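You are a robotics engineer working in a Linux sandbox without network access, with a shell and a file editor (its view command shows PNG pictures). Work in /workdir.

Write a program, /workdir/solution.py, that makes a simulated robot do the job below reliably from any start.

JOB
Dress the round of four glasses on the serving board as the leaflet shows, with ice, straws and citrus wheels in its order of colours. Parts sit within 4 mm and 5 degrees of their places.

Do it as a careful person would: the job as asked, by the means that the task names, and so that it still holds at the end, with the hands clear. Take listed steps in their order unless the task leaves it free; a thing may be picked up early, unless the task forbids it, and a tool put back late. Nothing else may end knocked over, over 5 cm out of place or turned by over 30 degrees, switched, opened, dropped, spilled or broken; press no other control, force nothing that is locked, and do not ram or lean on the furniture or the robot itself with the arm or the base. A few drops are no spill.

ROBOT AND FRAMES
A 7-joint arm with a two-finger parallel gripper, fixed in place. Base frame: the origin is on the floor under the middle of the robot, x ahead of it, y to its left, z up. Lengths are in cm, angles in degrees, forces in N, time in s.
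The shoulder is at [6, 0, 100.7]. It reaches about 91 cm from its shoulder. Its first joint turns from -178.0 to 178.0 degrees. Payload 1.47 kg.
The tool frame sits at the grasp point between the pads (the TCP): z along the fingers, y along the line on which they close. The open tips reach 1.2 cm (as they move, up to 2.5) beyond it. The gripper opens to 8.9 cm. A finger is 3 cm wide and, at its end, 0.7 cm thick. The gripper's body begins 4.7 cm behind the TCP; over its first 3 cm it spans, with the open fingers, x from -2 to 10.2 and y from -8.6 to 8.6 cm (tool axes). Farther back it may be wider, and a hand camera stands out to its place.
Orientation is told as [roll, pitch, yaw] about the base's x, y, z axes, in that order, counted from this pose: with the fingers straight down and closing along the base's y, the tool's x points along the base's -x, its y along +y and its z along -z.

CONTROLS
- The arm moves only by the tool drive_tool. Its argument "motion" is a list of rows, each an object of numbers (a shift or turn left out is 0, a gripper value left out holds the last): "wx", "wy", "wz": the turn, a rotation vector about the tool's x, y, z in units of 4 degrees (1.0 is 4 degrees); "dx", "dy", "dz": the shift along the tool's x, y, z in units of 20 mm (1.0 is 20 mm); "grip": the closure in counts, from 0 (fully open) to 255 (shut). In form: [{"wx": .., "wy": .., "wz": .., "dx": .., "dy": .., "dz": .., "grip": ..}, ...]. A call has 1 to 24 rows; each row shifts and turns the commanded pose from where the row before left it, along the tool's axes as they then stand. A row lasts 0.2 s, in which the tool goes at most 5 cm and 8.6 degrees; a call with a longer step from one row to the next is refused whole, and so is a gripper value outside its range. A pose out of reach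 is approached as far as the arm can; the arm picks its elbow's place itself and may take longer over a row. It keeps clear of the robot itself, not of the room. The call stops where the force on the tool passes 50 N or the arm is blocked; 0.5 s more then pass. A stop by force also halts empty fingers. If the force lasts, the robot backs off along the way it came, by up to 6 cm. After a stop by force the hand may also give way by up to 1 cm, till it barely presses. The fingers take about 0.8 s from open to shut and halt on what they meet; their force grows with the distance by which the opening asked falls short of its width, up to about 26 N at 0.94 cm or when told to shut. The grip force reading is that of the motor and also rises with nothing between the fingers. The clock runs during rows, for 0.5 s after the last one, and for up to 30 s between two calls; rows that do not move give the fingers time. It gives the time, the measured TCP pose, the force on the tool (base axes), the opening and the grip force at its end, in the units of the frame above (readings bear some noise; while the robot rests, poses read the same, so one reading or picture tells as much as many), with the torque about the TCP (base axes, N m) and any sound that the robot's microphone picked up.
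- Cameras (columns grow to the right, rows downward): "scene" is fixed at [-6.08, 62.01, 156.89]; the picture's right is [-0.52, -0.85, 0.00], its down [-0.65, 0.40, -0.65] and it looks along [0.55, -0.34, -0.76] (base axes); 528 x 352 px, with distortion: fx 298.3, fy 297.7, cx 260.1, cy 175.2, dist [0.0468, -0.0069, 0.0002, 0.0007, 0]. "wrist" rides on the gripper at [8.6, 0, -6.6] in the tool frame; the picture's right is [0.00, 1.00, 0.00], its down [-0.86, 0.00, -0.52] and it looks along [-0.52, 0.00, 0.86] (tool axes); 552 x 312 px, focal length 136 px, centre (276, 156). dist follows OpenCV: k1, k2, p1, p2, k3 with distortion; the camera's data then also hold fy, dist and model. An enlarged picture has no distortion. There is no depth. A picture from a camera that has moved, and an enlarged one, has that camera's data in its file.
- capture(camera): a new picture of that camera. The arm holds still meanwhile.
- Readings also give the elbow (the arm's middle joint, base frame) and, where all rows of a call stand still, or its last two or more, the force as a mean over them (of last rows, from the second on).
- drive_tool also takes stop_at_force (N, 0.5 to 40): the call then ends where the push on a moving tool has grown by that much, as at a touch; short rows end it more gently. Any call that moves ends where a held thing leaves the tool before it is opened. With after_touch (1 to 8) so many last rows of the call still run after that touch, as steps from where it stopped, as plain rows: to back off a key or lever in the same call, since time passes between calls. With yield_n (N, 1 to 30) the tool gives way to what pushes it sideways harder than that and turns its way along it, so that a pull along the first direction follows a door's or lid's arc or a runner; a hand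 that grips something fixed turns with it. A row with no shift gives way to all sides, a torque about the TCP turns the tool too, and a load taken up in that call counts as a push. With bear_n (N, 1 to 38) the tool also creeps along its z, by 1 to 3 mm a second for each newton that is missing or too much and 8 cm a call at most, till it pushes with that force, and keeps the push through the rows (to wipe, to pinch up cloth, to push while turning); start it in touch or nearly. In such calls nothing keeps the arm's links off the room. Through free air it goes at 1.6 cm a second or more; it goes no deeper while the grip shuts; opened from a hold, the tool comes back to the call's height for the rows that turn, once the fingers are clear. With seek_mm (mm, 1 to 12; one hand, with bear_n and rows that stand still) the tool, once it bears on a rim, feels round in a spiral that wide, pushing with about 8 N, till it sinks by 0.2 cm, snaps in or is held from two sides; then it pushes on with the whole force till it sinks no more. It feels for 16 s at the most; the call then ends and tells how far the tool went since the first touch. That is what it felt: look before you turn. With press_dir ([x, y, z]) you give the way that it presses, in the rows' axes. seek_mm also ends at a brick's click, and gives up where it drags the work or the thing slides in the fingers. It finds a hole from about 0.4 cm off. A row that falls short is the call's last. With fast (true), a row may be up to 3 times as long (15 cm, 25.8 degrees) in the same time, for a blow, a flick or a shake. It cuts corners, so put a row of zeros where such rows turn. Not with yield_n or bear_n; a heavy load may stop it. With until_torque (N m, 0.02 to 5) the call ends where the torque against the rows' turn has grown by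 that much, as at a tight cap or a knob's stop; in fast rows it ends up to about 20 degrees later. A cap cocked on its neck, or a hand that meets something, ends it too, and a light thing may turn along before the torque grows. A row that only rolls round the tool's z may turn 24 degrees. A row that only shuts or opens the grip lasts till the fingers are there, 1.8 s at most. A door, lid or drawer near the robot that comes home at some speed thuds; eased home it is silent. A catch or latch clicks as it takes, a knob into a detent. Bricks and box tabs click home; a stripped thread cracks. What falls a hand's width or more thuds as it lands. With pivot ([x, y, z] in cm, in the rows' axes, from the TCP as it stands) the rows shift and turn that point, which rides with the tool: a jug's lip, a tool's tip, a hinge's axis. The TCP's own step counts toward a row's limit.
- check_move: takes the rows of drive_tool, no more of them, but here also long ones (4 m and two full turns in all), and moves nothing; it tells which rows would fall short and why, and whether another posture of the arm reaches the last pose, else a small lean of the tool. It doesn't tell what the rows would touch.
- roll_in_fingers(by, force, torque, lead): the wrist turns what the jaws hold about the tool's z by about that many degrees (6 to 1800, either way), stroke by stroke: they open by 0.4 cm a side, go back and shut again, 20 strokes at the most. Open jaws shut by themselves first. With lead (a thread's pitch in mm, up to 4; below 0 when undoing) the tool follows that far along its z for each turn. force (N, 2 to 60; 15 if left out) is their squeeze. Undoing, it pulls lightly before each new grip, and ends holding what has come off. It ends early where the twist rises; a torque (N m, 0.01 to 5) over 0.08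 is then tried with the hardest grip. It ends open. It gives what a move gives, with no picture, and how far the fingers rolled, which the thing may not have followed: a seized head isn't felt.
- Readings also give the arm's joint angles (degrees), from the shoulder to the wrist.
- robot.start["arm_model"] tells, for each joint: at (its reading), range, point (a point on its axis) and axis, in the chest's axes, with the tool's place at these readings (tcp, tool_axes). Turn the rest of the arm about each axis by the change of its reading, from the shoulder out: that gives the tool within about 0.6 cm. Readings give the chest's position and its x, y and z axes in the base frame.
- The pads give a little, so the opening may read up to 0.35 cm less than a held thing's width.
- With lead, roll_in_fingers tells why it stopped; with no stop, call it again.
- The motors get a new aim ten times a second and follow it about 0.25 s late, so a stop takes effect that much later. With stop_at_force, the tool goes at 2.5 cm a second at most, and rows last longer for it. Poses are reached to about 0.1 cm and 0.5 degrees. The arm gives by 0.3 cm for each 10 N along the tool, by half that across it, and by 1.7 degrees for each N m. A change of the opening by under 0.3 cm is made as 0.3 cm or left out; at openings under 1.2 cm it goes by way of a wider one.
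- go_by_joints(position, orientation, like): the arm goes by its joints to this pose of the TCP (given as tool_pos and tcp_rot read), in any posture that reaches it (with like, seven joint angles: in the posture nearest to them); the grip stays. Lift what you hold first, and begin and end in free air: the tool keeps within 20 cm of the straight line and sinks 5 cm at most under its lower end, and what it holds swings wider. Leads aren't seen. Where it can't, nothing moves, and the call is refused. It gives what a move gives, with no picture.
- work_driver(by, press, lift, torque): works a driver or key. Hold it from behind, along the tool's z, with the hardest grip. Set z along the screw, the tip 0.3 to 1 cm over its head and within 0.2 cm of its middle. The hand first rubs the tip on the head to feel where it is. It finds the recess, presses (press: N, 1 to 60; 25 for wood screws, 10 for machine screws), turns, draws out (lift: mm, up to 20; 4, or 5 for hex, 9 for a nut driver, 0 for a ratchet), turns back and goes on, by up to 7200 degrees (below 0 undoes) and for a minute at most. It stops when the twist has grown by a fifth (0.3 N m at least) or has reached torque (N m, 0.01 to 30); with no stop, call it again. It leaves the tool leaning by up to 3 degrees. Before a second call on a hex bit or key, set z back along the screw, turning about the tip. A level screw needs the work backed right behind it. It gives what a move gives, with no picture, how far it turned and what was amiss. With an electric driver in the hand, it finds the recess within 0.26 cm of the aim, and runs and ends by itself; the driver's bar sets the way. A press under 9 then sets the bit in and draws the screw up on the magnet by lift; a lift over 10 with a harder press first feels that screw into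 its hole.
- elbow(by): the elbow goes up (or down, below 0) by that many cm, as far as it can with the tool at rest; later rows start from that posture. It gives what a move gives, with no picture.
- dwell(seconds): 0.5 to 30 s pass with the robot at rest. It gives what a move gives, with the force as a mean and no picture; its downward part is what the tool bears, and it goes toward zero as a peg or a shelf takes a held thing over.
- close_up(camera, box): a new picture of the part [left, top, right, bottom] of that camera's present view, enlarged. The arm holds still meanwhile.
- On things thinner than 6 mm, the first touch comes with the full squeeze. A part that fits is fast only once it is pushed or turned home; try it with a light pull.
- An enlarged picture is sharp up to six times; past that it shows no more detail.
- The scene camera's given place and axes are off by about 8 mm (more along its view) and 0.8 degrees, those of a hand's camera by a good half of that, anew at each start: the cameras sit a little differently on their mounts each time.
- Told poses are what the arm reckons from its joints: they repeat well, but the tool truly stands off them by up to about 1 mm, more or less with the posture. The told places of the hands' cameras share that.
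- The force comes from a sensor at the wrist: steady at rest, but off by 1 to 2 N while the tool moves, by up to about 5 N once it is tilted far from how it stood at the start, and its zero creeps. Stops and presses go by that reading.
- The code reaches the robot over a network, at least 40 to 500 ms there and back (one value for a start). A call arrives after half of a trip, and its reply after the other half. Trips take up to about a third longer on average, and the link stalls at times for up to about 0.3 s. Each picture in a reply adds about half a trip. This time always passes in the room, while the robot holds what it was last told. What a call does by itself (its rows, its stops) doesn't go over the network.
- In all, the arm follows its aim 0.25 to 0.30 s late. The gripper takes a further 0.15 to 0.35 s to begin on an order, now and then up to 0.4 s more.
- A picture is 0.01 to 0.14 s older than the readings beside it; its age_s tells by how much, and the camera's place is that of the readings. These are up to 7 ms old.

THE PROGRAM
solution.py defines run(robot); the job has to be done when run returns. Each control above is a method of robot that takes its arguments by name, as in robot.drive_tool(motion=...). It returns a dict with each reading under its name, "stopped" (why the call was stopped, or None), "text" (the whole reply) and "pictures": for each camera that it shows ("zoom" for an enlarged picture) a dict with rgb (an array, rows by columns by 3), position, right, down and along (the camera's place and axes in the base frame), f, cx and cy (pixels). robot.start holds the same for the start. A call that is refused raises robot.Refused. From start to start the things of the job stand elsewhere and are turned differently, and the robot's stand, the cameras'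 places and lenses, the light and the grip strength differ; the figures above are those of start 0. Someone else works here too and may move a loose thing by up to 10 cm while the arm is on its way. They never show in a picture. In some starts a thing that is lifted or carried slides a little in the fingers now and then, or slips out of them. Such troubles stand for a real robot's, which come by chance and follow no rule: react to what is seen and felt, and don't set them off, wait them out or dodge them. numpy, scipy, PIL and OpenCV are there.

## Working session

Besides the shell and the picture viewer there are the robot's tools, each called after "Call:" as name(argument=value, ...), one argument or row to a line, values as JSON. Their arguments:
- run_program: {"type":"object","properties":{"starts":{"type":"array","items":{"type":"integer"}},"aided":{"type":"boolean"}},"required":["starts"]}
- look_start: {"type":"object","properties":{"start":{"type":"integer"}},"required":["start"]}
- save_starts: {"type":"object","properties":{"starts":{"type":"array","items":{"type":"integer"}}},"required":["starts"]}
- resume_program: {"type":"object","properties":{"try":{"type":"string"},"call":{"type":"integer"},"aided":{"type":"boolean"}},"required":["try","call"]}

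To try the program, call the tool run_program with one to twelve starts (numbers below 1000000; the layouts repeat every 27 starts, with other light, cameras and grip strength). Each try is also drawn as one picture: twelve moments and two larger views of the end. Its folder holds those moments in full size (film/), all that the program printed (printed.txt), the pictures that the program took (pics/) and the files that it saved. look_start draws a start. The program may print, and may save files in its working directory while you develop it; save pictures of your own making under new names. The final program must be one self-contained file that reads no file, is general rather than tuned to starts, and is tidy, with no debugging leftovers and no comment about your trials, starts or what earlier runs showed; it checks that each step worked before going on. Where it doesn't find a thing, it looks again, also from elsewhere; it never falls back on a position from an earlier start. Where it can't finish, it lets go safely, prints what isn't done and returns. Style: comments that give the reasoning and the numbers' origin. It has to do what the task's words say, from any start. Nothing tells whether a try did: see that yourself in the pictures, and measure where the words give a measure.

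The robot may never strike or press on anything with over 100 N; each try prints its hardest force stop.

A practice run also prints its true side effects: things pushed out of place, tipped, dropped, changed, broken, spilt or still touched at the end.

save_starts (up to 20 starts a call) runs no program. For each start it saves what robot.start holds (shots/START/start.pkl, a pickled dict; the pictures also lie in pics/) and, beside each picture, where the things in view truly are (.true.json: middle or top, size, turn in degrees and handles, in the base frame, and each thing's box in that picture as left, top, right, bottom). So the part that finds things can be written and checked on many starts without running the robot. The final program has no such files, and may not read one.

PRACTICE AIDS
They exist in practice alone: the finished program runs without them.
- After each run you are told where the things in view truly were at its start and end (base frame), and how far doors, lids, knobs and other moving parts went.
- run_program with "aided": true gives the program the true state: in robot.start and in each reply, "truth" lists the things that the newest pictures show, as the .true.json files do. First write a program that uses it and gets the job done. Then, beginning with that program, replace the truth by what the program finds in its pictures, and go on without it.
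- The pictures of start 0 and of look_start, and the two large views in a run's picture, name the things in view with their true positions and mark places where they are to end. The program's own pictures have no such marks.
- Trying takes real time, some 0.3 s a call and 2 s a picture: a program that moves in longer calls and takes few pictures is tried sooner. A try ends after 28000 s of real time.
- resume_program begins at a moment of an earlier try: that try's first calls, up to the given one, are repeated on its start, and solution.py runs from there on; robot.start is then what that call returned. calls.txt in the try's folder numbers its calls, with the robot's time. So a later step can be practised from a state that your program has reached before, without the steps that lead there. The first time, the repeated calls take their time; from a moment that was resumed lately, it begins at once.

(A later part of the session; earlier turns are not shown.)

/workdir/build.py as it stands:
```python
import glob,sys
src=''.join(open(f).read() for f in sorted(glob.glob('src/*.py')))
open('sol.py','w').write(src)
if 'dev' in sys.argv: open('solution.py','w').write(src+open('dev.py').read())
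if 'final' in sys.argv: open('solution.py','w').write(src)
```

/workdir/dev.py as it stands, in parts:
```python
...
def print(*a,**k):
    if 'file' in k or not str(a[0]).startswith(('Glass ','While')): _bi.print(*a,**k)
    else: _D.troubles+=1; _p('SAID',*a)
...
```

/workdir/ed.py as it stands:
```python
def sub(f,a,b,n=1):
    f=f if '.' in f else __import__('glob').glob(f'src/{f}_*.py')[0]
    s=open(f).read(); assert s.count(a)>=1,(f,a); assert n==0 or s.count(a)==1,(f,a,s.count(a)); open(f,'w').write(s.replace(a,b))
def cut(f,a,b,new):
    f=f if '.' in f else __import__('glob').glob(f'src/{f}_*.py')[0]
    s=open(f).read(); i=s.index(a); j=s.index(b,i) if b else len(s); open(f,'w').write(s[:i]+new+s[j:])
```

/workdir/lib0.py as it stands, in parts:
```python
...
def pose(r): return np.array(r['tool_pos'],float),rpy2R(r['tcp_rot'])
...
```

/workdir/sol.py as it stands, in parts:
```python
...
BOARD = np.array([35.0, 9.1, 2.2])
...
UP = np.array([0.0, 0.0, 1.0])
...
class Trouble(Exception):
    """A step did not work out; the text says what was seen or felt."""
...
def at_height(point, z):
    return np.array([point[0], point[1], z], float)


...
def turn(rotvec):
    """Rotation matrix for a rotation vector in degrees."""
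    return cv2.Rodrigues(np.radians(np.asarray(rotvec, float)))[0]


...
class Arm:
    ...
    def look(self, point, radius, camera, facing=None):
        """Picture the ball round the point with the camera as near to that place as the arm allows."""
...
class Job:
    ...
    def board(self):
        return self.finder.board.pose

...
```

```bash
cd /workdir && cat src/g_arm.py
```

```text
# ---------------------------------------------------------------------------------------------
# The arm
# ---------------------------------------------------------------------------------------------
UPPER_ARM, FOREARM = 29.8, 35.1     # shoulder to elbow to wrist, from the arm's model
UPPER_ARM_KINK, FOREARM_KINK = 10.15, 12.75     # between these lines and the links' roll axes
WRIST_OFFSET, HAND_LENGTH = 7.6, 24.7
DOWNWARD = np.diag([-1.0, 1.0, -1.0])       # the tool's axes at roll = pitch = yaw = 0
PICTURE = np.array([552, 312])
TOUCHED = "as much as was asked"    # how a stop at a touch is told
FINGERS_ROW = 182                   # the open fingers show below this row of the wrist picture


# strain: how awkward a posture is, with 1 for about the arm's limit
Posture = namedtuple("Posture", "strain angles wrist elbow")


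class Refusal(Trouble):
    """The robot has refused a call, and nothing has moved."""


class Slipped(Trouble):
    """The held part has left the fingers."""


def tool_axes(side, lean):
    """Fingers down, the camera towards the bearing `side`; then the fingers lean out that way."""
    return turn(UP * side) @ turn([0, -lean, 0]) @ np.diag([1.0, -1.0, -1.0])


def between(a, b, step, turning):
    """Poses on the straight way from a to b, `step` cm and `turning` degrees apart at the most."""
    way, twist = b.p - a.p, turn_of(a.R.T @ b.R)
    count = int(max(np.linalg.norm(way) / step, np.linalg.norm(twist) / turning)) + 1
    return [Pose(a.p + t * way, a.R @ turn(t * twist)) for t in np.arange(1, count + 1) / count]


def stacked(poses):
    return np.array([pose.p for pose in poses]), np.array([pose.R for pose in poses])


def dot(a, b):
    return (a * b).sum(-1, keepdims=True)


def corner_angle(a, b, opposite):
    """A triangle's angle between the sides a and b, in radians."""
    return np.arccos(np.clip((a ** 2 + b ** 2 - opposite ** 2) / (2 * a * b), -1, 1))


def over(value, easy, limit):
    """0 up to the easy value, 1 at the limit."""
    return np.maximum((value - easy) / (limit - easy), 0) ** 2


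class Arm:
    """Moves the hand through the room, and takes pictures with it."""

    def __init__(self, robot, room):
        self.robot, self.room = robot, room
        start = robot.start
        self.shoulder = np.add(start["chest position"], start["arm_model"]["point"][1])
        self.note(start)
        self.modelled = self.pose.shifted(-np.array(start["chest position"]))
        whole = View(start["pictures"]["wrist"])
        self.lens, self.focal = self.pose.inverse() @ whole.told, whole.f
        self.mount = np.zeros(6)        # the camera's error, once calibrated
        self.reach = UPPER_ARM + FOREARM    # of the wrist; less is assumed after falling short
        self.attempt = 0                # each further attempt at a step looks from other places
        self.held, self.grasp = None, None      # the part in the fingers; its pose in the tool's frame

    def note(self, reply):
        axes = Rotation.from_euler("xyz", reply["tcp_rot"], degrees=True).as_matrix()
        self.pose = Pose(reply["tool_pos"], axes @ DOWNWARD)
        self.width, self.squeeze = reply["grip_width"], reply["grasp_force"]
        self.force, self.angles = np.array(reply["contact_force"]), np.array(reply["joint angles"])

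    def call(self, control, **arguments):
        """Use one of the robot's controls, and keep up with its readings."""
        try:
            reply = getattr(self.robot, control)(**arguments)
        except self.robot.Refused as refusal:
            raise Refusal(f"{control} was refused: {refusal}") from None
        if "tool_pos" in reply:
            self.note(reply)
        stopped = reply.get("stopped") or ""
        if self.held and ("left the tool" in stopped or self.width < 0.2):
            raise Slipped(f"the {self.held} slipped out of the fingers")
        if stopped and TOUCHED not in stopped:
            raise Trouble(f"the arm was stopped: {stopped}")
        return reply

    def outward(self, point):
        return float(bearing(point - self.shoulder))

    # ----- judging poses -----
    def posture(self, poses):
        """The plain posture for each pose: the elbow upright over the line from shoulder to wrist."""
        p, R = stacked(poses)
        z = R[:, :, 2]
        flange = p - HAND_LENGTH * z - self.shoulder
        forearm = unit(flange * [1, 1, 0])
        # The wrist sits beside the tool's axis, on the forearm's side; a few rounds settle where.
        for _ in range(12):
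            offset = unit(forearm - dot(forearm, z) * z)
            wrist = flange - WRIST_OFFSET * offset
            out, span = unit(wrist * [1, 1, 0]), np.linalg.norm(wrist, axis=1, keepdims=True)
            rise = np.arcsin(wrist[:, 2:] / span)
            at_wrist = corner_angle(span, FOREARM, UPPER_ARM)
            dip = rise - at_wrist - np.radians(FOREARM_KINK)
            forearm = unit(forearm + 2 * (np.cos(dip) * out + np.sin(dip) * UP))
        elbow = wrist - FOREARM * (np.cos(rise - at_wrist) * out + np.sin(rise - at_wrist) * UP)
        side, hinge = np.cross(UP, out), np.cross(forearm, z)
        angles = np.degrees(np.hstack([
            np.arctan2(out[:, 1:2], out[:, :1]),
            np.arctan2(dot(elbow, out), elbow[:, 2:]) - np.radians(UPPER_ARM_KINK),
            0 * span,
            np.pi - corner_angle(UPPER_ARM, FOREARM, span) + np.radians(UPPER_ARM_KINK + FOREARM_KINK),
            np.arctan2(dot(np.cross(side, hinge), forearm), dot(side, hinge)),
            np.arccos(np.clip(dot(forearm, z), -1, 1)),
            np.arctan2(dot(np.cross(offset, R[:, :, 0]), z), dot(offset, R[:, :, 0]))]))
        roll, bend, twist = np.abs(angles[:, 4:5]), angles[:, 5:6], np.abs(angles[:, 6:])
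        # Limits: the arm stretched or folded, the wrist straight or wound up, the elbow at the mast.
        # A straight wrist does little harm while the hand stays in the arm's plane.
        short = self.reach - span
        strain = (over(-short, -5.9, -1.4) + over(-short, -1.2, -0.6) + over(-span, -34, -25)
                  + over(-bend, -35, -18) * np.interp(roll, [15, 45], [0.4, 1]) + over(bend, 135, 160)
                  + over(roll, 55, 90) + over(twist, 125, 165)
                  + over(-dot(wrist, out), -20, -12) + over(-dot(elbow, out), 12, 22))
        return Posture(strain[:, 0], angles, wrist + self.shoulder, elbow + self.shoulder)

    def tool_at(self, angles):
        """The tool's pose at these joint angles."""
        model, pose = self.robot.start["arm_model"], Pose(self.robot.start["chest position"])
        for point, axis, change in zip(model["point"], model["axis"], angles - model["at"]):
            axes = turn(np.multiply(axis, change))
            pose = pose @ Pose(point - axes @ point, axes)
        return pose @ self.modelled

    def judge(self, poses, width, without=(), margin=1.5, headroom=None, laden=False):
        """A cost for each pose, from posture and nearness to things; up to about 1 it will do."""
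        strain, _, wrist, elbow = self.posture(poses)
        balls = [BODY_BALLS, finger_balls(width, -1), finger_balls(width, 1)]
        if laden and self.held:
            part = self.held.balls()
            balls.append(np.c_[self.grasp(part[:, :3]), part[:, 3]])
        balls = np.vstack(balls)
        p, R = stacked(poses)
        forearm = wrist[:, None] + np.linspace(0, 0.6, 4)[:, None] * (elbow - wrist)[:, None]
        centres = np.hstack([forearm, p[:, None] + balls[:, :3] @ R.transpose(0, 2, 1)])
        radii = np.r_[[6.0] * 4, balls[:, 3]]
        heights = centres[..., 2] - radii - self.room.table
        cost = strain + over(-self.room.gap(centres, radii, without), -margin, -0.2)
        # Low things (tray, tins, the garnish stand) aren't mapped, so only fingers come near the table.
        cost += over(-heights[:, :4 + len(BODY_BALLS)].min(1), -6, -2.5)
        if headroom:
            cost += over(-heights.min(1), -headroom - 0.5, -headroom)
        return cost

    # ----- moving -----
    def rows(self, poses):
        """Rows that lead from the present pose through the given ones."""
        rows = []
        for here, there in zip([self.pose] + poses, poses):
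            step = here.inverse() @ there
            values = np.r_[step.p / 2, turn_of(step.R) / 4]
            rows.append(dict(zip(("dx", "dy", "dz", "wx", "wy", "wz"), map(float, values))))
        return rows

    def drive(self, poses, touch=None):
        """Go through the poses.  With `touch` (N), stop at a touch, and tell whether there was one."""
        options = {"stop_at_force": touch} if touch else {}
        for first in range(0, len(poses), 24):
            if self.call("drive_tool", motion=self.rows(poses[first:first + 24]), **options)["stopped"]:
                return True
        return False

    def slide(self, goal, touch=None, step=3.0, turning=6.0):
        """Go straight to the goal, in rows of `step` cm and `turning` degrees at the most."""
        touched = self.drive(between(self.pose, goal, step, turning), touch)
        if not touched and not self.is_at(goal):
            self.reach = max(self.reach - 0.3, UPPER_ARM + FOREARM - 1.5)
            raise Trouble("the arm fell short of its goal")
        return touched

    def is_at(self, goal):
        return (np.linalg.norm(goal.p - self.pose.p) < 0.6
                and np.linalg.norm(turn_of(self.pose.R.T @ goal.R)) < 2.5)

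    def twist(self, pose):
        """By how much the camera's side of the hand is turned away from outwards."""
        return wrap(bearing((swing(pose.axis, -UP) @ pose.R)[:, 0]) - self.outward(pose.p))

    def corner(self, pose, height):
        """The pose raised to that height, and drawn in or out if the arm doesn't reach it there."""
        if height <= pose.p[2]:
            return pose
        pulls = np.array([0, -3, 3, -6, 6, -10, 10, -15, -20])
        options = [pose.lifted_to(height).shifted(pull * heading(self.outward(pose.p))) for pull in pulls]
        return options[np.argmin(np.maximum(self.posture(options).strain, 0.4) + 0.02 * np.abs(pulls))]

    def route(self, goal):
        """The best way to the goal: straight up, across by the joints, and straight down."""
        ends = max(self.judge([self.pose, goal], self.width, margin=2.5, laden=True).max(), 0.3)
        headroom = self.room.headroom if apart(self.pose.p, goal.p) > 5 else None
        routes = []
        for rise in np.arange(0, 44, 2.0):
            height = min(self.pose.p[2], goal.p[2]) + rise
            first, last = self.corner(self.pose, height), self.corner(goal, height)
            now, begin, end = self.posture([self.pose, first, last]).angles
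            begin = self.angles + wrap(begin - now)
            count = int(np.abs(end - begin).max() / 4) + 2
            across = [self.tool_at(angles) for angles in np.linspace(begin, end, count)] + [last]
            upright_legs = between(self.pose, first, 2.0, 6.0) + between(last, goal, 2.0, 6.0)
            worst = max(self.judge(across, self.width, margin=2.5, headroom=headroom, laden=True).max(),
                        self.judge(upright_legs, self.width, margin=2.5, laden=True).max())
            routes.append((max(worst, ends) + 0.01 * rise, first, across, end))
            if worst <= ends:
                break
        cost, first, across, angles = min(routes, key=lambda entry: entry[0])
        if cost > ends + 2:
            raise Trouble("there is no clear way for the hand")
        return first, across, angles

    def travel(self, goal):
        """Go to a pose in free air.

        The way across goes by the joints, since long rows would let the elbow drift far sideways.
        """
        first, across, angles = self.route(goal)
        if first is not self.pose:
            self.slide(first, step=4.0)
        last = across[-1]
        orientation = Rotation.from_matrix(last.R @ DOWNWARD).as_euler("xyz", degrees=True)
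        try:
            self.call("go_by_joints", position=last.p.tolist(), orientation=orientation.tolist(),
                      like=angles.tolist())
        except Refusal:
            for pose in across:
                self.slide(pose, step=4.0)
        if np.linalg.norm(goal.p - self.pose.p) > 0.2:
            self.slide(goal, step=4.0)

    def grip(self, width):
        counts = int(np.clip(round(255 * (1 - width / OPEN)), 0, 255))
        self.call("drive_tool", motion=[{"grip": counts}])

    # ----- looking -----
    def aim(self, tools, point, radius):
        """Where a ball shows in the whole wrist picture from these poses, and its radius in pixels."""
        p, R = stacked(tools)
        local = self.lens.inverse()(np.einsum("ni,nij->nj", point - p, R))
        depth = np.maximum(local[:, 2], 1.0)
        return local[:, :2] / depth[:, None] * self.focal + PICTURE / 2, radius * self.focal / depth

    def picture(self, points, radius):
        """An enlarged picture, from where the hand is, that shows balls round the points."""
        aims = [self.aim([self.pose], point, radius) for point in np.atleast_2d(points)]
        low = np.min([pixel[0] - size for pixel, size in aims], 0)
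        high = np.max([pixel[0] + size for pixel, size in aims], 0)
        # The box keeps the picture's shape (23 by 13), and enlarges it six times at the most.
        centre = (low + high) / 2
        box = np.array([23, 13]) * int(np.clip(np.ceil(((high - low) / [23, 13]).max()), 4, 24))
        corner = np.clip(np.round(centre - box / 2), 0, PICTURE - box).astype(int)
        reply = self.call("close_up", camera="wrist", box=[int(v) for v in (*corner, *(corner + box))])
        view = View(reply["pictures"]["zoom"], self.mount)
        view.fingers = finger_mask(view, self.pose, self.width)
        return view

    def look(self, point, radius, camera, facing=None):
        """Picture the ball round the point with the camera as near to that place as the arm allows."""
        out = self.outward(camera)
        facing = self.outward(point) if facing is None else facing
        axes = [(0.3 * (twist / 45) ** 2, tool_axes(facing + twist, lean))
                for twist in (0, -20, 20, -45, 45, -70, 70) for lean in range(-15, 70, 8)]
        places = [(abs(pull) / 12 + rise / 12, camera + pull * heading(out) + rise * UP)
                  for pull in (0, -3, -6, -10, -15, -20, -26, 4, 8, 13, 19) for rise in (0, 3, 7, 12)]
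        costs, tools = zip(*[(a + b, Pose(place - R @ self.lens.p, R))
                             for a, R in axes for b, place in places])
        pixel, size = self.aim(tools, point, radius)
        # The ball is to show near the picture's middle, above the fingers.
        cut = np.maximum(pixel[:, 1] + size - FINGERS_ROW, 0) + np.maximum(size - pixel[:, 1], 0)
        costs = (np.array(costs) + 2 * self.posture(tools).strain + (cut / 15) ** 2
                 + (((pixel - [276, 130]) / [300, 150]) ** 2).sum(1))
        best = np.argsort(costs)[:300]
        judged = self.judge([tools[i] for i in best], self.width, margin=3.0,
                            headroom=self.room.headroom, laden=True)
        self.travel(tools[best[np.argmin(costs[best] + 2 * judged)]])
        return self.picture(point, radius)

    def look_round(self, point, radius, height, aside, back=0.0, sides=(-90, 90)):
        """Pictures from several sides, which together tell how far away a thing is."""
        out = self.outward(point) + 40 * np.sin(2.4 * self.attempt)
        cameras = [at_height(point + aside * heading(out + side) - back * heading(out), height)
                   for side in sides]
        cameras.sort(key=lambda camera: apart(camera, self.pose.p))
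        return [self.look(point, radius, camera) for camera in cameras]
```

```bash
cd /workdir && cat src/h_find.py
```

```text
# ---------------------------------------------------------------------------------------------
# Finding the things
# ---------------------------------------------------------------------------------------------
# Scores above which a spotted part is surely one, and below which it surely is none.
SURE = {"glass": 0.21, "ice": 0.58, "straw": 0.5, "wheel": 0.45}
HOPELESS = {"glass": 0.1, "ice": 0.35, "straw": 0.3, "wheel": 0.25}
THREE_SIDES = (-60, 60, 180)     # two views can't tell the height of what lies in line with them
STAND_STRAW_TOP, STAND_WHEEL = 19.8, 4.4    # heights over the table in the garnish stand
PARTS = ([("glass", None), ("ice", None)] + [("straw", colour) for colour in STRAW_INKS]
         + [("wheel", colour) for colour in WHEEL_INKS if colour])


class Hopeless(Trouble):
    """A part has been looked for all over the table, in vain."""


def is_sure(thing):
    return thing.score > SURE[thing.kind]


def number(kind, colour):
    """How many such parts there are."""
    return 4 if kind in ("glass", "ice") and colour is None else 1


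def refit(views, thing, spread, reach):
    """Fit a thing anew; `spread` has three shifts and three turns.  Returns pose and support."""
    if thing.kind == "glass":
        pose, support = (fit_lying_glass if thing.lying else fit_glass)(views, thing.pose, spread[:5], reach)
    elif thing.kind == "ice":
        pose, support = fit_ice(views, thing.pose, spread, reach)
    elif thing.kind == "straw":
        pose, support = fit_straw(views, thing.pose, thing.colour, spread[:5], reach)
    else:
        pose, support = fit_wheel(views, thing.pose, thing.colour, [*spread[:4], spread[5]], reach)
    return pose, mean_support(support)


class Finder:
    """Fills the room with the board, the leaflet and the loose parts, and measures them."""

    def __init__(self, arm):
        self.arm, self.room = arm, arm.room
        self.board = None
        self.leads = {part: [] for part in PARTS}   # what may be a part, besides those in the room
        self.mistakes = []      # what was taken for a part, but wasn't there on a closer look
        self.sweeps = 0
        self.first_views = []   # of the table, before anything was touched

    def sweep(self, middle, span=65):
        """Overlapping pictures of all that is in reach; each sweep looks from other places."""
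        arm, table, views = self.arm, self.room.table, []
        shift = (0.0, 0.5, 0.25)[self.sweeps % 3]
        self.sweeps += 1
        for camera_r, point_r, step, way in (58, 70, 19, 1), (35, 38, 30, -1):
            for angle in np.arange(-span + shift * step, span + 1, step)[::way]:
                out = heading(middle + angle)
                views.append(arm.look(at_height(arm.shoulder + point_r * out, table + 8), 21,
                                      at_height(arm.shoulder + camera_r * out, table + 47)))
        return views

    def find_board(self):
        """Find the board, calibrate the camera on it, and see which side has the brass plate."""
        arm, top = self.arm, TABLE_GUESS + BOARD[2]
        everywhere = around(arm.shoulder, 85)
        score, board = spot_board([View(arm.robot.start["pictures"]["scene"])], everywhere, top)
        # The arm starts with its camera turned inwards and its last joint near the limit.
        out = arm.outward(board.p if score > 0.4 else arm.pose.p)
        arm.slide(arm.pose.lifted_to(top + 36))
        arm.travel(Pose(at_height(arm.shoulder + 42 * heading(out), top + 36), tool_axes(out, 0)))
        if score <= 0.4:
            scene = View(arm.call("capture", camera="scene")["pictures"]["scene"])
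            score, board = spot_board([scene], everywhere, top)
        if score <= 0.4:
            score, board = spot_board(self.sweep(0, 130), everywhere, top)
        if score <= 0.4:
            raise Trouble("the serving board was not found")
        if board.R[:, 1] @ (board.p - arm.shoulder) < 0:
            board = upright(board.p, board.yaw + 180)
        for _ in range(3):
            # Seen with the hand turned in different ways, the board tells the camera's error from its own.
            views = [arm.look(board.p, 15, board([x, y, 36]), board.yaw + 90 + twist)
                     for x, y, twist in ((-22, -6, -60), (-12, -2, -75), (0, -16, 0), (0, 0, 0), (0, 13, 0),
                                         (12, -2, 75), (22, -6, 60))]
            board = respot_board(views, board)
            board, mount, support = fit_board(views, board, arm.mount, (20, 14, 10, 7, 4, 2, 2))
            if mean_support(support) > 0.55 and np.nanmin(support) > 0.3:
                break
        else:
            raise Trouble("the serving board could not be measured")
        arm.mount = mount
        for view in views:
            view.camera = view.told.nudged(arm.mount)
        self.room.table = board.p[2] - BOARD[2]
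        self.ahead = board      # the board's frame with y away from the robot
        self.table_top = Area(board, (-62, 55), (-42, 42))
        sides = [board, upright(board.p, board.yaw + 180)]
        for attempt in range(3):
            contrasts = [plate_contrast(views, side) for side in sides]
            if max(contrasts) > max(0.05, 2 * min(contrasts)):
                break
            views = [arm.look(side([0, -BOARD[1] / 2, -1]), 7, side([6 * attempt - 6, -20, 36]))
                     for side in sides]
        self.board = self.room.add("board", sides[int(np.argmax(contrasts))])

    def board_stands(self, view):
        """Whether this picture shows the board where it is known to be."""
        pose, _, support = fit_board([view], self.board.pose, reaches=(8, 4, 2, 2))
        return mean_support(support) > 0.28 and apart(pose.p, self.board.pose.p) < 0.4

    def follow_board(self):
        """Measure the board anew, in case someone has moved it, and with it all that it carries."""
        old = self.board.pose
        views = self.arm.look_round(old.p, 24, self.room.table + 48, 10)
        pose, support = best_fit(fit_board(views, guess)[::2] for guess in (old, respot_board(views, old)))
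        if mean_support(support) > 0.25 and apart(pose.p, old.p) > 0.25:
            for thing in self.room.things:
                if thing.served or thing is self.board:
                    thing.pose = pose @ old.inverse() @ thing.pose

    def survey(self):
        """Look over the table for the first time: the leaflet, and all the parts."""
        views, leaflet = [], None
        for _ in range(3):
            views += self.sweep(self.arm.outward(self.ahead.p) + 8)
            if leaflet is None:
                score, page = find_leaflet(views, Area(self.ahead, (-45, 45), (5, 50)), self.room.table)
                leaflet = self.room.add("leaflet", page) if score > 0.45 else None
            self.take_stock(views, self.table_top, PARTS)
            if leaflet and all(sum(map(is_sure, self.room.loose(*part))) == number(*part) for part in PARTS):
                break
        if leaflet is None:
            raise Trouble("the leaflet was not found")
        self.room.headroom, self.first_views = GLASS_H + MAT + 2, views
        return leaflet

    def read(self, leaflet):
        """The colours of straws and wheels, in the leaflet's order."""
        readings, panel = [], leaflet.pose([-2, 9, 0])
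        for aside, up in (0, 22), (8, 26), (-8, 26):
            camera = panel + leaflet.pose.R[:, 0] * aside + 14 * leaflet.pose.axis * [1, 1, 0] + up * UP
            view = self.arm.look(panel, 6, camera)
            readings.append(read_leaflet(view, leaflet.pose))
            if readings[-1][0] < 35:
                break
        else:
            print("The leaflet's colours were hard to tell; going by the clearest picture.")
        return min(readings, key=lambda reading: reading[0])[1:]

    def spot(self, views, area, kind, colour, floor):
        """Scores and poses of such parts as they are laid out, on a surface of this height."""
        if kind == "glass":
            return spot_glasses(views, area, floor)
        if kind == "ice":
            return spot_ice(views, area, floor)
        if kind == "straw":
            return [spot_straw(views, area, colour, floor + STAND_STRAW_TOP)]
        return [spot_wheel(views, area, colour, floor + STAND_WHEEL)]

    def spot_fallen(self, views, area, kind, colour):
        """Scores and poses of such parts as a fall may leave them."""
        table = self.room.table
        if kind == "straw":
            return [spot_fallen_straw(views, area, colour, table)]
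        if kind == "wheel":
            return []
        raised = self.spot(views, area, kind, colour, table + BOARD[2] - MAT / 2)
        found = [(score, pose) for score, pose in raised
                 if self.board.distance(at_height(pose.p, table + 1)) < 1]
        if kind == "glass":
            found += [(self.newness(pose, support), pose)
                      for support, pose in spot_lying_glasses(views, area, table)]
        return found

    def newness(self, pose, support):
        """A lying glass's score.  The steel rack looks much like one, but was there from the start."""
        before = showing(self.first_views, pose(-UP * GLASS_H / 2))
        return (support - (overall(fit_lying_glass(before, pose, [0.1] * 5, 3)[1]) if before else 0.3)) / 2

    def take_stock(self, views, area, parts):
        """Spot these parts in the area, and put the likeliest into the room."""
        for kind, colour in parts:
            found = [(*entry, False) for entry in self.spot(views, area, kind, colour, self.room.table)]
            if self.first_views:
                found += [(*entry, True) for entry in self.spot_fallen(views, area, kind, colour)]
            leads = [lead for lead in self.room.loose(kind, colour) + self.leads[kind, colour]
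                     if is_sure(lead) or not area.holds(lead.middle)]
            self.restock(kind, colour, leads + [Thing(kind, pose, colour, score, fallen)
                                                for score, pose, fallen in found if score > HOPELESS[kind]])

    def restock(self, kind, colour, leads):
        """Take the best leads for true, until the room has as many such parts as there must be."""
        room, self.leads[kind, colour] = self.room, []
        room.things = [thing for thing in room.things if thing not in room.loose(kind, colour)]
        for lead in sorted(leads, key=lambda lead: -lead.score):
            # What misled before gets one more chance, if it now looks right.
            misled = sum(old.kind == kind and apart(old.middle, lead.middle) < 2 for old in self.mistakes)
            if misled > is_sure(lead) or not self.has_room(lead):
                continue
            known = sum((thing.kind, thing.colour) == (kind, colour) for thing in room.things)
            (room.things if known < number(kind, colour) else self.leads[kind, colour]).append(lead)

    def has_room(self, lead):
        """No two things share a place, and only what has fallen can be on the board."""
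        if lead.lying or lead.fallen:
            return all(thing.distance(lead.middle) > 0 and (thing.kind != lead.kind or thing.colour
                                                            or apart(thing.middle, lead.middle) > 2.5)
                       for thing in self.room.things)
        return self.board.distance(at_height(lead.middle, self.room.table + 1)) > 0 and all(
            thing.distance(lead.middle) > 1 and apart(thing.middle, lead.middle) > 2.5
            for thing in self.room.things)

    def locate(self, kind, colour):
        """A loose part of this kind, freshly measured.  One that is gone is looked for round about."""
        arm, swept = self.arm, 0
        for _ in range(10):
            known = self.room.loose(kind, colour)
            if not known and swept == 2:
                break
            if not known or (not any(map(is_sure, known)) and not swept):
                swept += 1
                self.take_stock(self.sweep(arm.outward(self.ahead.p) + 8), self.table_top, [(kind, colour)])
                continue
            thing = min(known, key=lambda thing: (not is_sure(thing), thing.tries, thing.lying,
                                                  apart(thing.middle, arm.shoulder)))
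            if self.measure(thing):
                return thing
            self.mistakes.append(thing)
            self.search_round(thing)
        raise Hopeless(f"no {Thing(kind, Pose(UP), colour)} was found")

    def search_round(self, thing):
        """Look for a part that isn't where it was: moved by up to 10 cm, or fallen and rolled farther."""
        views = self.arm.look_round(thing.middle, 20, self.room.table + 44, 11, 0, THREE_SIDES)
        thing.score = 0.0
        self.take_stock(views, around(thing.middle, 22), [(thing.kind, thing.colour)])

    def measure(self, thing):
        """Measure a loose part from close by.  Tells whether it is there."""
        arm, table = self.arm, self.room.table
        if thing.kind == "glass" and thing.lying:
            views = arm.look_round(thing.middle, 9, table + 32, 9, 0, THREE_SIDES)
            pose, support = refit(views, thing, [1, 1, 1, 8, 8, 0], 20)
            pose, support = rim_first(views, pose), support * (self.newness(pose, support) > 0.15)
        elif thing.kind == "straw" and thing.fallen:
            views = arm.look_round(thing.middle, 11, thing.middle[2] + 30, 10, 0, THREE_SIDES)
            support, pose = spot_fallen_straw(views, around(thing.middle, 11), thing.colour, table)
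        elif thing.kind == "glass":
            views = arm.look_round(thing.pose.p, 5.5, table + 33, 7, 2)
            pose, support = refit(views, thing, [3, 3, 1, 15, 15, 0], 24)
            # A glass stands upright, or leans by 7 degrees or more with its foot on the mat's edge.
            if pose.tilt < 4:
                pose = upright(pose.p)
        elif thing.kind == "ice":
            views = arm.look_round(thing.middle if thing.lying else thing.pose.p, 6 if thing.lying else 4.5,
                                   table + 31, 6, 3)
            spread = [0.3, 1, 1, 15, 0.1, 0.1] if thing.lying else [1, 1, 0.3, 0.1, 0.1, 15]
            guesses = [thing.pose.nudged([0, 0, 0, 0, 0, angle]) for angle in (0, -30, 30)]
            pose, support = best_fit(verify_ice(views, guess, spread, 12)
                                     for guess in guesses[:1 if thing.lying else 3])
            support = mean_support(support)
        elif thing.kind == "straw":
            views = arm.look_round(thing.pose([0, 0, -3]), 6, table + 39, 7, 7)
            pose, support = refit(views, thing, [1, 1, 0.5, 2, 2, 0], 14)
        else:
            views = arm.look_round(thing.pose.p, 4.5, table + 30, 5, 2)
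            pose, support = refit(views, thing, [1, 1, 0.2, 1, 0, 15], 12)
        if support > 0.5:
            thing.pose, thing.score = pose, 1.0
        return support > 0.5
```

```bash
cd /workdir && grep -H "REFUSED" runs/0[23]*/log.txt | sed 's/go_by_joints//; s/nothing moved//; s/runs\///; s/log.txt//' | cut -c1-150 | tail -40; grep -H "fell short\|no clear way" runs/0[23]*/log.txt | cut -c1-150 | tail
```

```text
026_start13/:[191 p58 294s] REFUSED  it found no way there;  69 74 0 23 12 44 -10
026_start13/:[212 p60 317s] REFUSED  it found no way there;  69 74 0 23 12 44 -10
026_start13/:[234 p62 342s] REFUSED  it found no way there;  69 74 0 23 12 44 -10
026_start13/:[255 p64 364s] REFUSED  it found no way there;  69 74 0 23 12 44 -10
026_start13/:[275 p66 386s] REFUSED  it found no way there;  69 74 0 23 12 44 -10
026_start13/:[296 p68 409s] REFUSED  it found no way there;  69 74 0 23 12 44 -10
026_start13/:[318 p70 437s] REFUSED  it found no way there;  69 74 0 23 12 43 -10
026_start13/:[339 p72 460s] REFUSED  it found no way there;  69 74 0 23 12 44 -10
027_start14/:[44 p18 63s] REFUSED  it found no way there;  -83 -37 0 124 8 88 -62
027_start14/:[653 p195 1070s] REFUSED  it found no way there;  -83 -37 0 124 8 88 -62
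027_start14/:[768 p240 1227s] REFUSED  it found no way there;  -83 -37 0 124 8 88 -62
027_start14/:[936 p295 1477s] REFUSED  it found no way there;  -83 -37 0 124 8 88 -62
028_start2/:[44 p18 59s] REFUSED  it found no way there;  -83 -37 0 124 8 88 -62
029_start1/:[48 p20 54s] REFUSED  it found no way there;  -77 -37 0 124 8 88 -62
029_start2/:[44 p18 59s] REFUSED  it found no way there;  -83 -37 0 124 8 88 -62
029_start6/:[52 p22 66s] REFUSED  it found no way there;  -85 -37 0 124 8 88 -62
030_start8/:[44 p18 53s] REFUSED  it found no way there;  -87 -37 0 124 8 89 -62
031_start14/:[44 p18 64s] REFUSED  it found no way there;  -83 -37 0 124 8 88 -62
031_start8/:[44 p18 52s] REFUSED  it found no way there;  -87 -37 0 124 8 88 -62
032_start2/:[44 p18 60s] REFUSED  it found no way there;  -83 -37 0 124 8 88 -62
033_start14/:[44 p18 64s] REFUSED  it found no way there;  -83 -37 0 124 8 88 -62
033_start8/:[44 p18 53s] REFUSED  it found no way there;  -87 -37 0 124 8 89 -62
035_start1/:[46 p20 52s] REFUSED  it found no way there;  -77 -37 0 124 8 88 -62
035_start2/:[44 p18 60s] REFUSED  it found no way there;  -83 -37 0 124 8 88 -62
036_start1/:[46 p20 50s] REFUSED  it found no way there;  -77 -37 0 124 8 88 -62
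036_start124/:[628 p162 921s] REFUSED  it found no way there;  121 -9 0 112 0 52 -0
036_start33/:[43 p18 52s] REFUSED  it found no way there;  -85 -37 0 124 8 88 -62
037_start1000/:[44 p20 60s] REFUSED  it found no way there;  -77 -37 0 124 8 89 -62
037_start1001/:[44 p18 57s] REFUSED  it found no way there;  -83 -37 0 124 8 89 -62
037_start1005/:[46 p18 58s] REFUSED  it found no way there;  -85 -37 0 124 8 89 -62
037_start1007/:[44 p18 54s] REFUSED  it found no way there;  -87 -37 0 124 8 89 -62
037_start1010/:[649 p174 1005s] REFUSED  it found no way there;  116 -9 0 112 0 52 -0
037_start1013/:[46 p18 52s] REFUSED  it found no way there;  -83 -37 0 124 8 89 -62
038_start1000/:[45 p20 67s] REFUSED  it found no way there;  -77 -37 0 124 8 89 -62
038_start1007/:[44 p18 54s] REFUSED  it found no way there;  -87 -37 0 124 8 88 -62
038_start1032/:[45 p18 64s] REFUSED  it found no way there;  -85 -37 0 124 8 89 -62
038_start1034/:[44 p18 65s] REFUSED  it found no way there;  -87 -37 0 124 8 89 -62
039_start1014/:[32 p14 40s] REFUSED  it found no way there;  126 -37 0 124 -8 89 62
039_start1040/:[44 p18 63s] REFUSED  it found no way there;  -83 -37 0 124 8 88 -62
039_start1061/:[44 p18 54s] REFUSED  it found no way there;  -87 -37 0 124 8 88 -62
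runs/026_start13/log.txt:[249 p62 357s] TROUBLE in pick the arm fell short of its goal
runs/026_start13/log.txt:[269 p64 379s] TROUBLE in pick the arm fell short of its goal
runs/026_start13/log.txt:[290 p66 401s] TROUBLE in pick the arm fell short of its goal
runs/026_start13/log.txt:[312 p68 428s] TROUBLE in pick the arm fell short of its goal
runs/026_start13/log.txt:[333 p70 453s] TROUBLE in pick the arm fell short of its goal
runs/026_start13/log.txt:[355 p72 478s] TROUBLE in pick the arm fell short of its goal
runs/028_start18/log.txt:[336 p106 516s] TROUBLE in pick the arm fell short of its goal
runs/028_start18/log.txt:[336 p106 516s] XX trouble wheel the arm fell short of its goal
runs/036_start1/log.txt:[529 p134 752s] SAID While backing off: the arm fell short of its goal.
runs/039_start1014/log.txt:[46 p14 55s] TROUBLE in survey the arm fell short of its goal
```

View /workdir/runs/039_start1014/film.png

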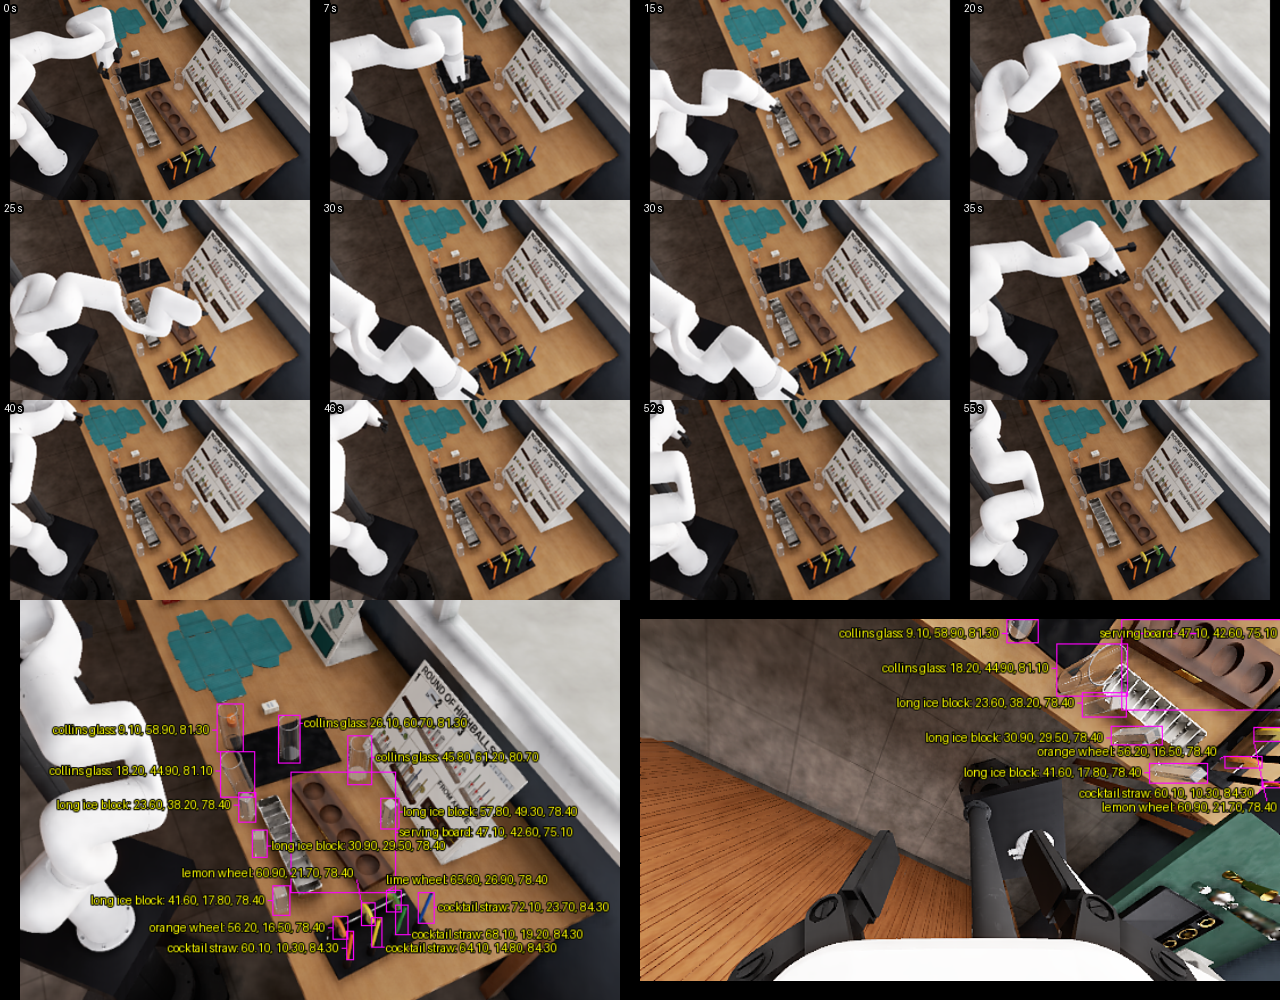

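```bash
cd /workdir && cp -r src src_v39 && python - <<'E'
from ed import *
sub('g','''class Slipped(Trouble):''','''class OutOfReach(Trouble):
    """The hand can't get to a pose, and has touched nothing in trying."""


class Slipped(Trouble):''')
sub('g','raise Trouble("the arm fell short of its goal")','raise OutOfReach("the arm fell short of its goal")')
sub('g','raise Trouble("there is no clear way for the hand")','raise OutOfReach("there is no clear way for the hand")')
sub('g','''    def look_round(self''','''    def looks(self, shots):
        """Take pictures that overlap, so one can be spared.  A shot holds the arguments of `look`."""
        for shot in shots:
            try:
                yield self.look(*shot)
            except OutOfReach as trouble:
                print(f"A picture is left out: {trouble}.")

    def look_round(self''')
sub('h','''        arm, table, views = self.arm, self.room.table, []
        shift''','''        arm, table, shots = self.arm, self.room.table, []
        shift''')
sub('h','''                views.append(arm.look(at_height(arm.shoulder + point_r * out, table + 8), 21,
                                      at_height(arm.shoulder + camera_r * out, table + 47)))
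        return views
''','''                shots.append((at_height(arm.shoulder + point_r * out, table + 8), 21,
                              at_height(arm.shoulder + camera_r * out, table + 47)))
        return list(arm.looks(shots))
''')
sub('h','''            views = [arm.look(board.p, 15, board([x, y, 36]), board.yaw + 90 + twist)
                     for x, y, twist in ((-22, -6, -60), (-12, -2, -75), (0, -16, 0), (0, 0, 0), (0, 13, 0),
                                         (12, -2, 75), (22, -6, 60))]
''','''            views = list(arm.looks((board.p, 15, board([x, y, 36]), board.yaw + 90 + twist)
                                   for x, y, twist in CALIBRATION_SHOTS))
''')
sub('h','''THREE_SIDES =''','''# The camera's x and y over the board, and the hand's turn.
CALIBRATION_SHOTS = ((-22, -6, -60), (-12, -2, -75), (0, -16, 0), (0, 0, 0), (0, 13, 0), (12, -2, 75),
                     (22, -6, 60))
THREE_SIDES =''')
sub('h','''            views = [arm.look(side([0, -BOARD[1] / 2, -1]), 7, side([6 * attempt - 6, -20, 36]))
                     for side in sides]
''','''            views = list(arm.looks((side([0, -BOARD[1] / 2, -1]), 7, side([6 * attempt - 6, -20, 36]))
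                                   for side in sides))
''')
sub('h','''        for aside, up in (0, 22), (8, 26), (-8, 26):
            camera = panel + leaflet.pose.R[:, 0] * aside + 14 * leaflet.pose.axis * [1, 1, 0] + up * UP
            view = self.arm.look(panel, 6, camera)
''','''        before = panel + 14 * leaflet.pose.axis * [1, 1, 0]
        for view in self.arm.looks((panel, 6, before + leaflet.pose.R[:, 0] * aside + up * UP)
                                   for aside, up in ((0, 22), (8, 26), (-8, 26))):
''')
E
python build.py dev; grep -n "def plate_contrast" -A22 src/b_see.py; sed -n 1,12p runs/039_start1008/log.txt; grep -h " board " runs/03[5-9]*/log.txt | grep find_board | sed 's/.*err/err/' 
```

```text
376:def plate_contrast(views, board):
377-    """How much yellower than the rest of that side the middle of the board's -y side is."""
378-    x, z = np.meshgrid(np.arange(-8, 8.1, 0.25), np.arange(-1.7, -0.3, 0.2))
379-    points = board(np.stack([x, np.full_like(x, -BOARD[1] / 2 - 0.05), z], -1))
380-    contrasts = [0.0]
381-    for view in views:
382-        uv = view.project(points)
383-        if unit(view.camera.p - board([0, -BOARD[1] / 2, 0])) @ board.R[:, 1] < -0.05 \
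384-                and view.inside(uv).all():
385-            rgb = sample(view.rgb, uv)
386-            yellow = (rgb[..., 1] - rgb[..., 2]).mean(0) / view.rgb.mean()
387-            parts = [np.median(yellow[np.abs(x[0] - at) < 1.1]) for at in (-1.2, 1.2, -5, 5)]
388-            contrasts.append(min(parts[:2]) - max(parts[2:]))
389-    return float(max(contrasts))
390-
391-
392-# ---------------------------------------------------------------------------------------------
393-# The leaflet: its pose is that of the middle of its lower edge, with y up the page
394-# ---------------------------------------------------------------------------------------------
395-def find_leaflet(views, area, table):
396-    """Score and pose of the leaflet, whose lower edge is a white line 42 cm long."""
397-    cell = 0.4
398-    grid = area.grid(cell, table + LEAFLET_FOOT)
[18 p6 25s] LIKE 5 4 0 107 41 81 -111 got 11 4 -6 107 41 81 -111
[20 p7 26s]    fit board find_board [7, 8] sup 0.81 0.79 mv -0.04 0.22 0.01 rot 0.0 0.0 0.9 err -0.12 -0.01 0.01 tilt 0.0/0 yaw -0.1
[20 p7 26s] board 38.24 40.68 76.21 135.85176876315836 mount -0.01 -0.25 -0.17 0.16 -0.05 -0.09
[45 p19 50s]   leads ('glass', None) 0.43 0.43 0.40 0.31 | 0.15 0.13 0.13
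[45 p19 50s]   leads ('ice', None) 0.81 0.80 0.77 0.77 | 0.44 0.42 0.40
[45 p19 50s]   leads ('straw', 'green') 0.85 | 
[45 p19 50s]   leads ('straw', 'yellow') 0.86 | 
[45 p19 50s]   leads ('straw', 'orange') 0.75 | 
[45 p19 50s]   leads ('straw', 'blue') 0.83 | 
[45 p19 50s]   leads ('wheel', 'green') 0.76 | 
[45 p19 50s]   leads ('wheel', 'yellow') 0.93 | 
[45 p19 50s]   leads ('wheel', 'orange') 0.89 | 
err -0.06 -0.15 -0.10 tilt 0.0/0 yaw -0.2
err -0.01 -0.07 -0.07 tilt 0.0/0 yaw -0.4
err -0.01 -0.13 -0.07 tilt 0.0/0 yaw 0.4
err -0.05 -0.15 -0.05 tilt 0.0/0 yaw -0.3
err 0.04 0.02 -0.10 tilt 0.0/0 yaw -0.0
err 0.05 0.07 -0.08 tilt 0.0/0 yaw 0.4
err -0.02 -0.06 -0.12 tilt 0.0/0 yaw -0.5
err -0.04 -0.10 -0.14 tilt 0.0/0 yaw -0.0
err 0.04 0.03 -0.01 tilt 0.0/0 yaw -0.0
err 0.02 0.10 -0.13 tilt 0.0/0 yaw 0.2
err 0.09 -0.06 -0.12 tilt 0.0/0 yaw 0.4
err -0.06 0.12 -0.09 tilt 0.0/0 yaw 0.2
err 0.00 0.07 -0.09 tilt 0.0/0 yaw 0.1
err 0.12 0.18 -0.08 tilt 0.0/0 yaw -0.2
err -0.09 -0.06 0.01 tilt 0.0/0 yaw -0.4
err -0.00 0.19 0.00 tilt 0.0/0 yaw 0.0
err -0.12 0.04 -0.07 tilt 0.0/0 yaw 0.5
err 0.03 0.02 -0.05 tilt 0.0/0 yaw 0.2
err 0.13 -0.03 -0.07 tilt 0.0/0 yaw 0.5
err 0.05 -0.05 -0.07 tilt 0.0/0 yaw 0.1
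err 0.02 -0.00 -0.06 tilt 0.0/0 yaw -0.2
err 0.01 -0.04 -0.10 tilt 0.0/0 yaw 0.4
err 0.04 -0.00 -0.09 tilt 0.0/0 yaw 0.5
err 0.02 -0.03 -0.09 tilt 0.0/0 yaw 0.1
err 0.09 0.14 -0.03 tilt 0.0/0 yaw 0.5
err -0.09 -0.22 -0.15 tilt 0.0/0 yaw -0.2
err -0.09 -0.07 0.01 tilt 0.0/0 yaw -0.4
err 0.02 0.00 -0.07 tilt 0.0/0 yaw -0.3
err 0.02 -0.02 -0.10 tilt 0.0/0 yaw 0.3
err 0.01 0.07 -0.10 tilt 0.0/0 yaw 0.1
err 0.04 -0.02 -0.07 tilt 0.0/0 yaw 0.3
err -0.00 0.03 -0.06 tilt 0.0/0 yaw -0.3
err -0.02 -0.10 -0.09 tilt 0.0/0 yaw 0.1
err 0.01 0.04 0.00 tilt 0.0/0 yaw 0.3
err -0.12 -0.01 0.01 tilt 0.0/0 yaw -0.1
err -0.01 -0.05 -0.07 tilt 0.0/0 yaw -0.3
err 0.03 -0.03 -0.04 tilt 0.0/0 yaw -0.4
err -0.13 -0.07 -0.15 tilt 0.0/0 yaw -0.3
err 0.00 0.23 0.07 tilt 0.0/0 yaw 0.3
err -0.07 -0.14 -0.10 tilt 0.0/0 yaw 0.4
err 0.04 0.04 -0.10 tilt 0.0/0 yaw 0.1
err 0.01 -0.06 -0.13 tilt 0.0/0 yaw 0.3
err 0.04 -0.07 -0.08 tilt 0.0/0 yaw -0.3
err 0.00 -0.08 -0.11 tilt 0.0/0 yaw -0.3
```

```bash
cd /workdir; awk 'length>110' src/*.py; python -c "import solution"
```

```text
(no output)
```

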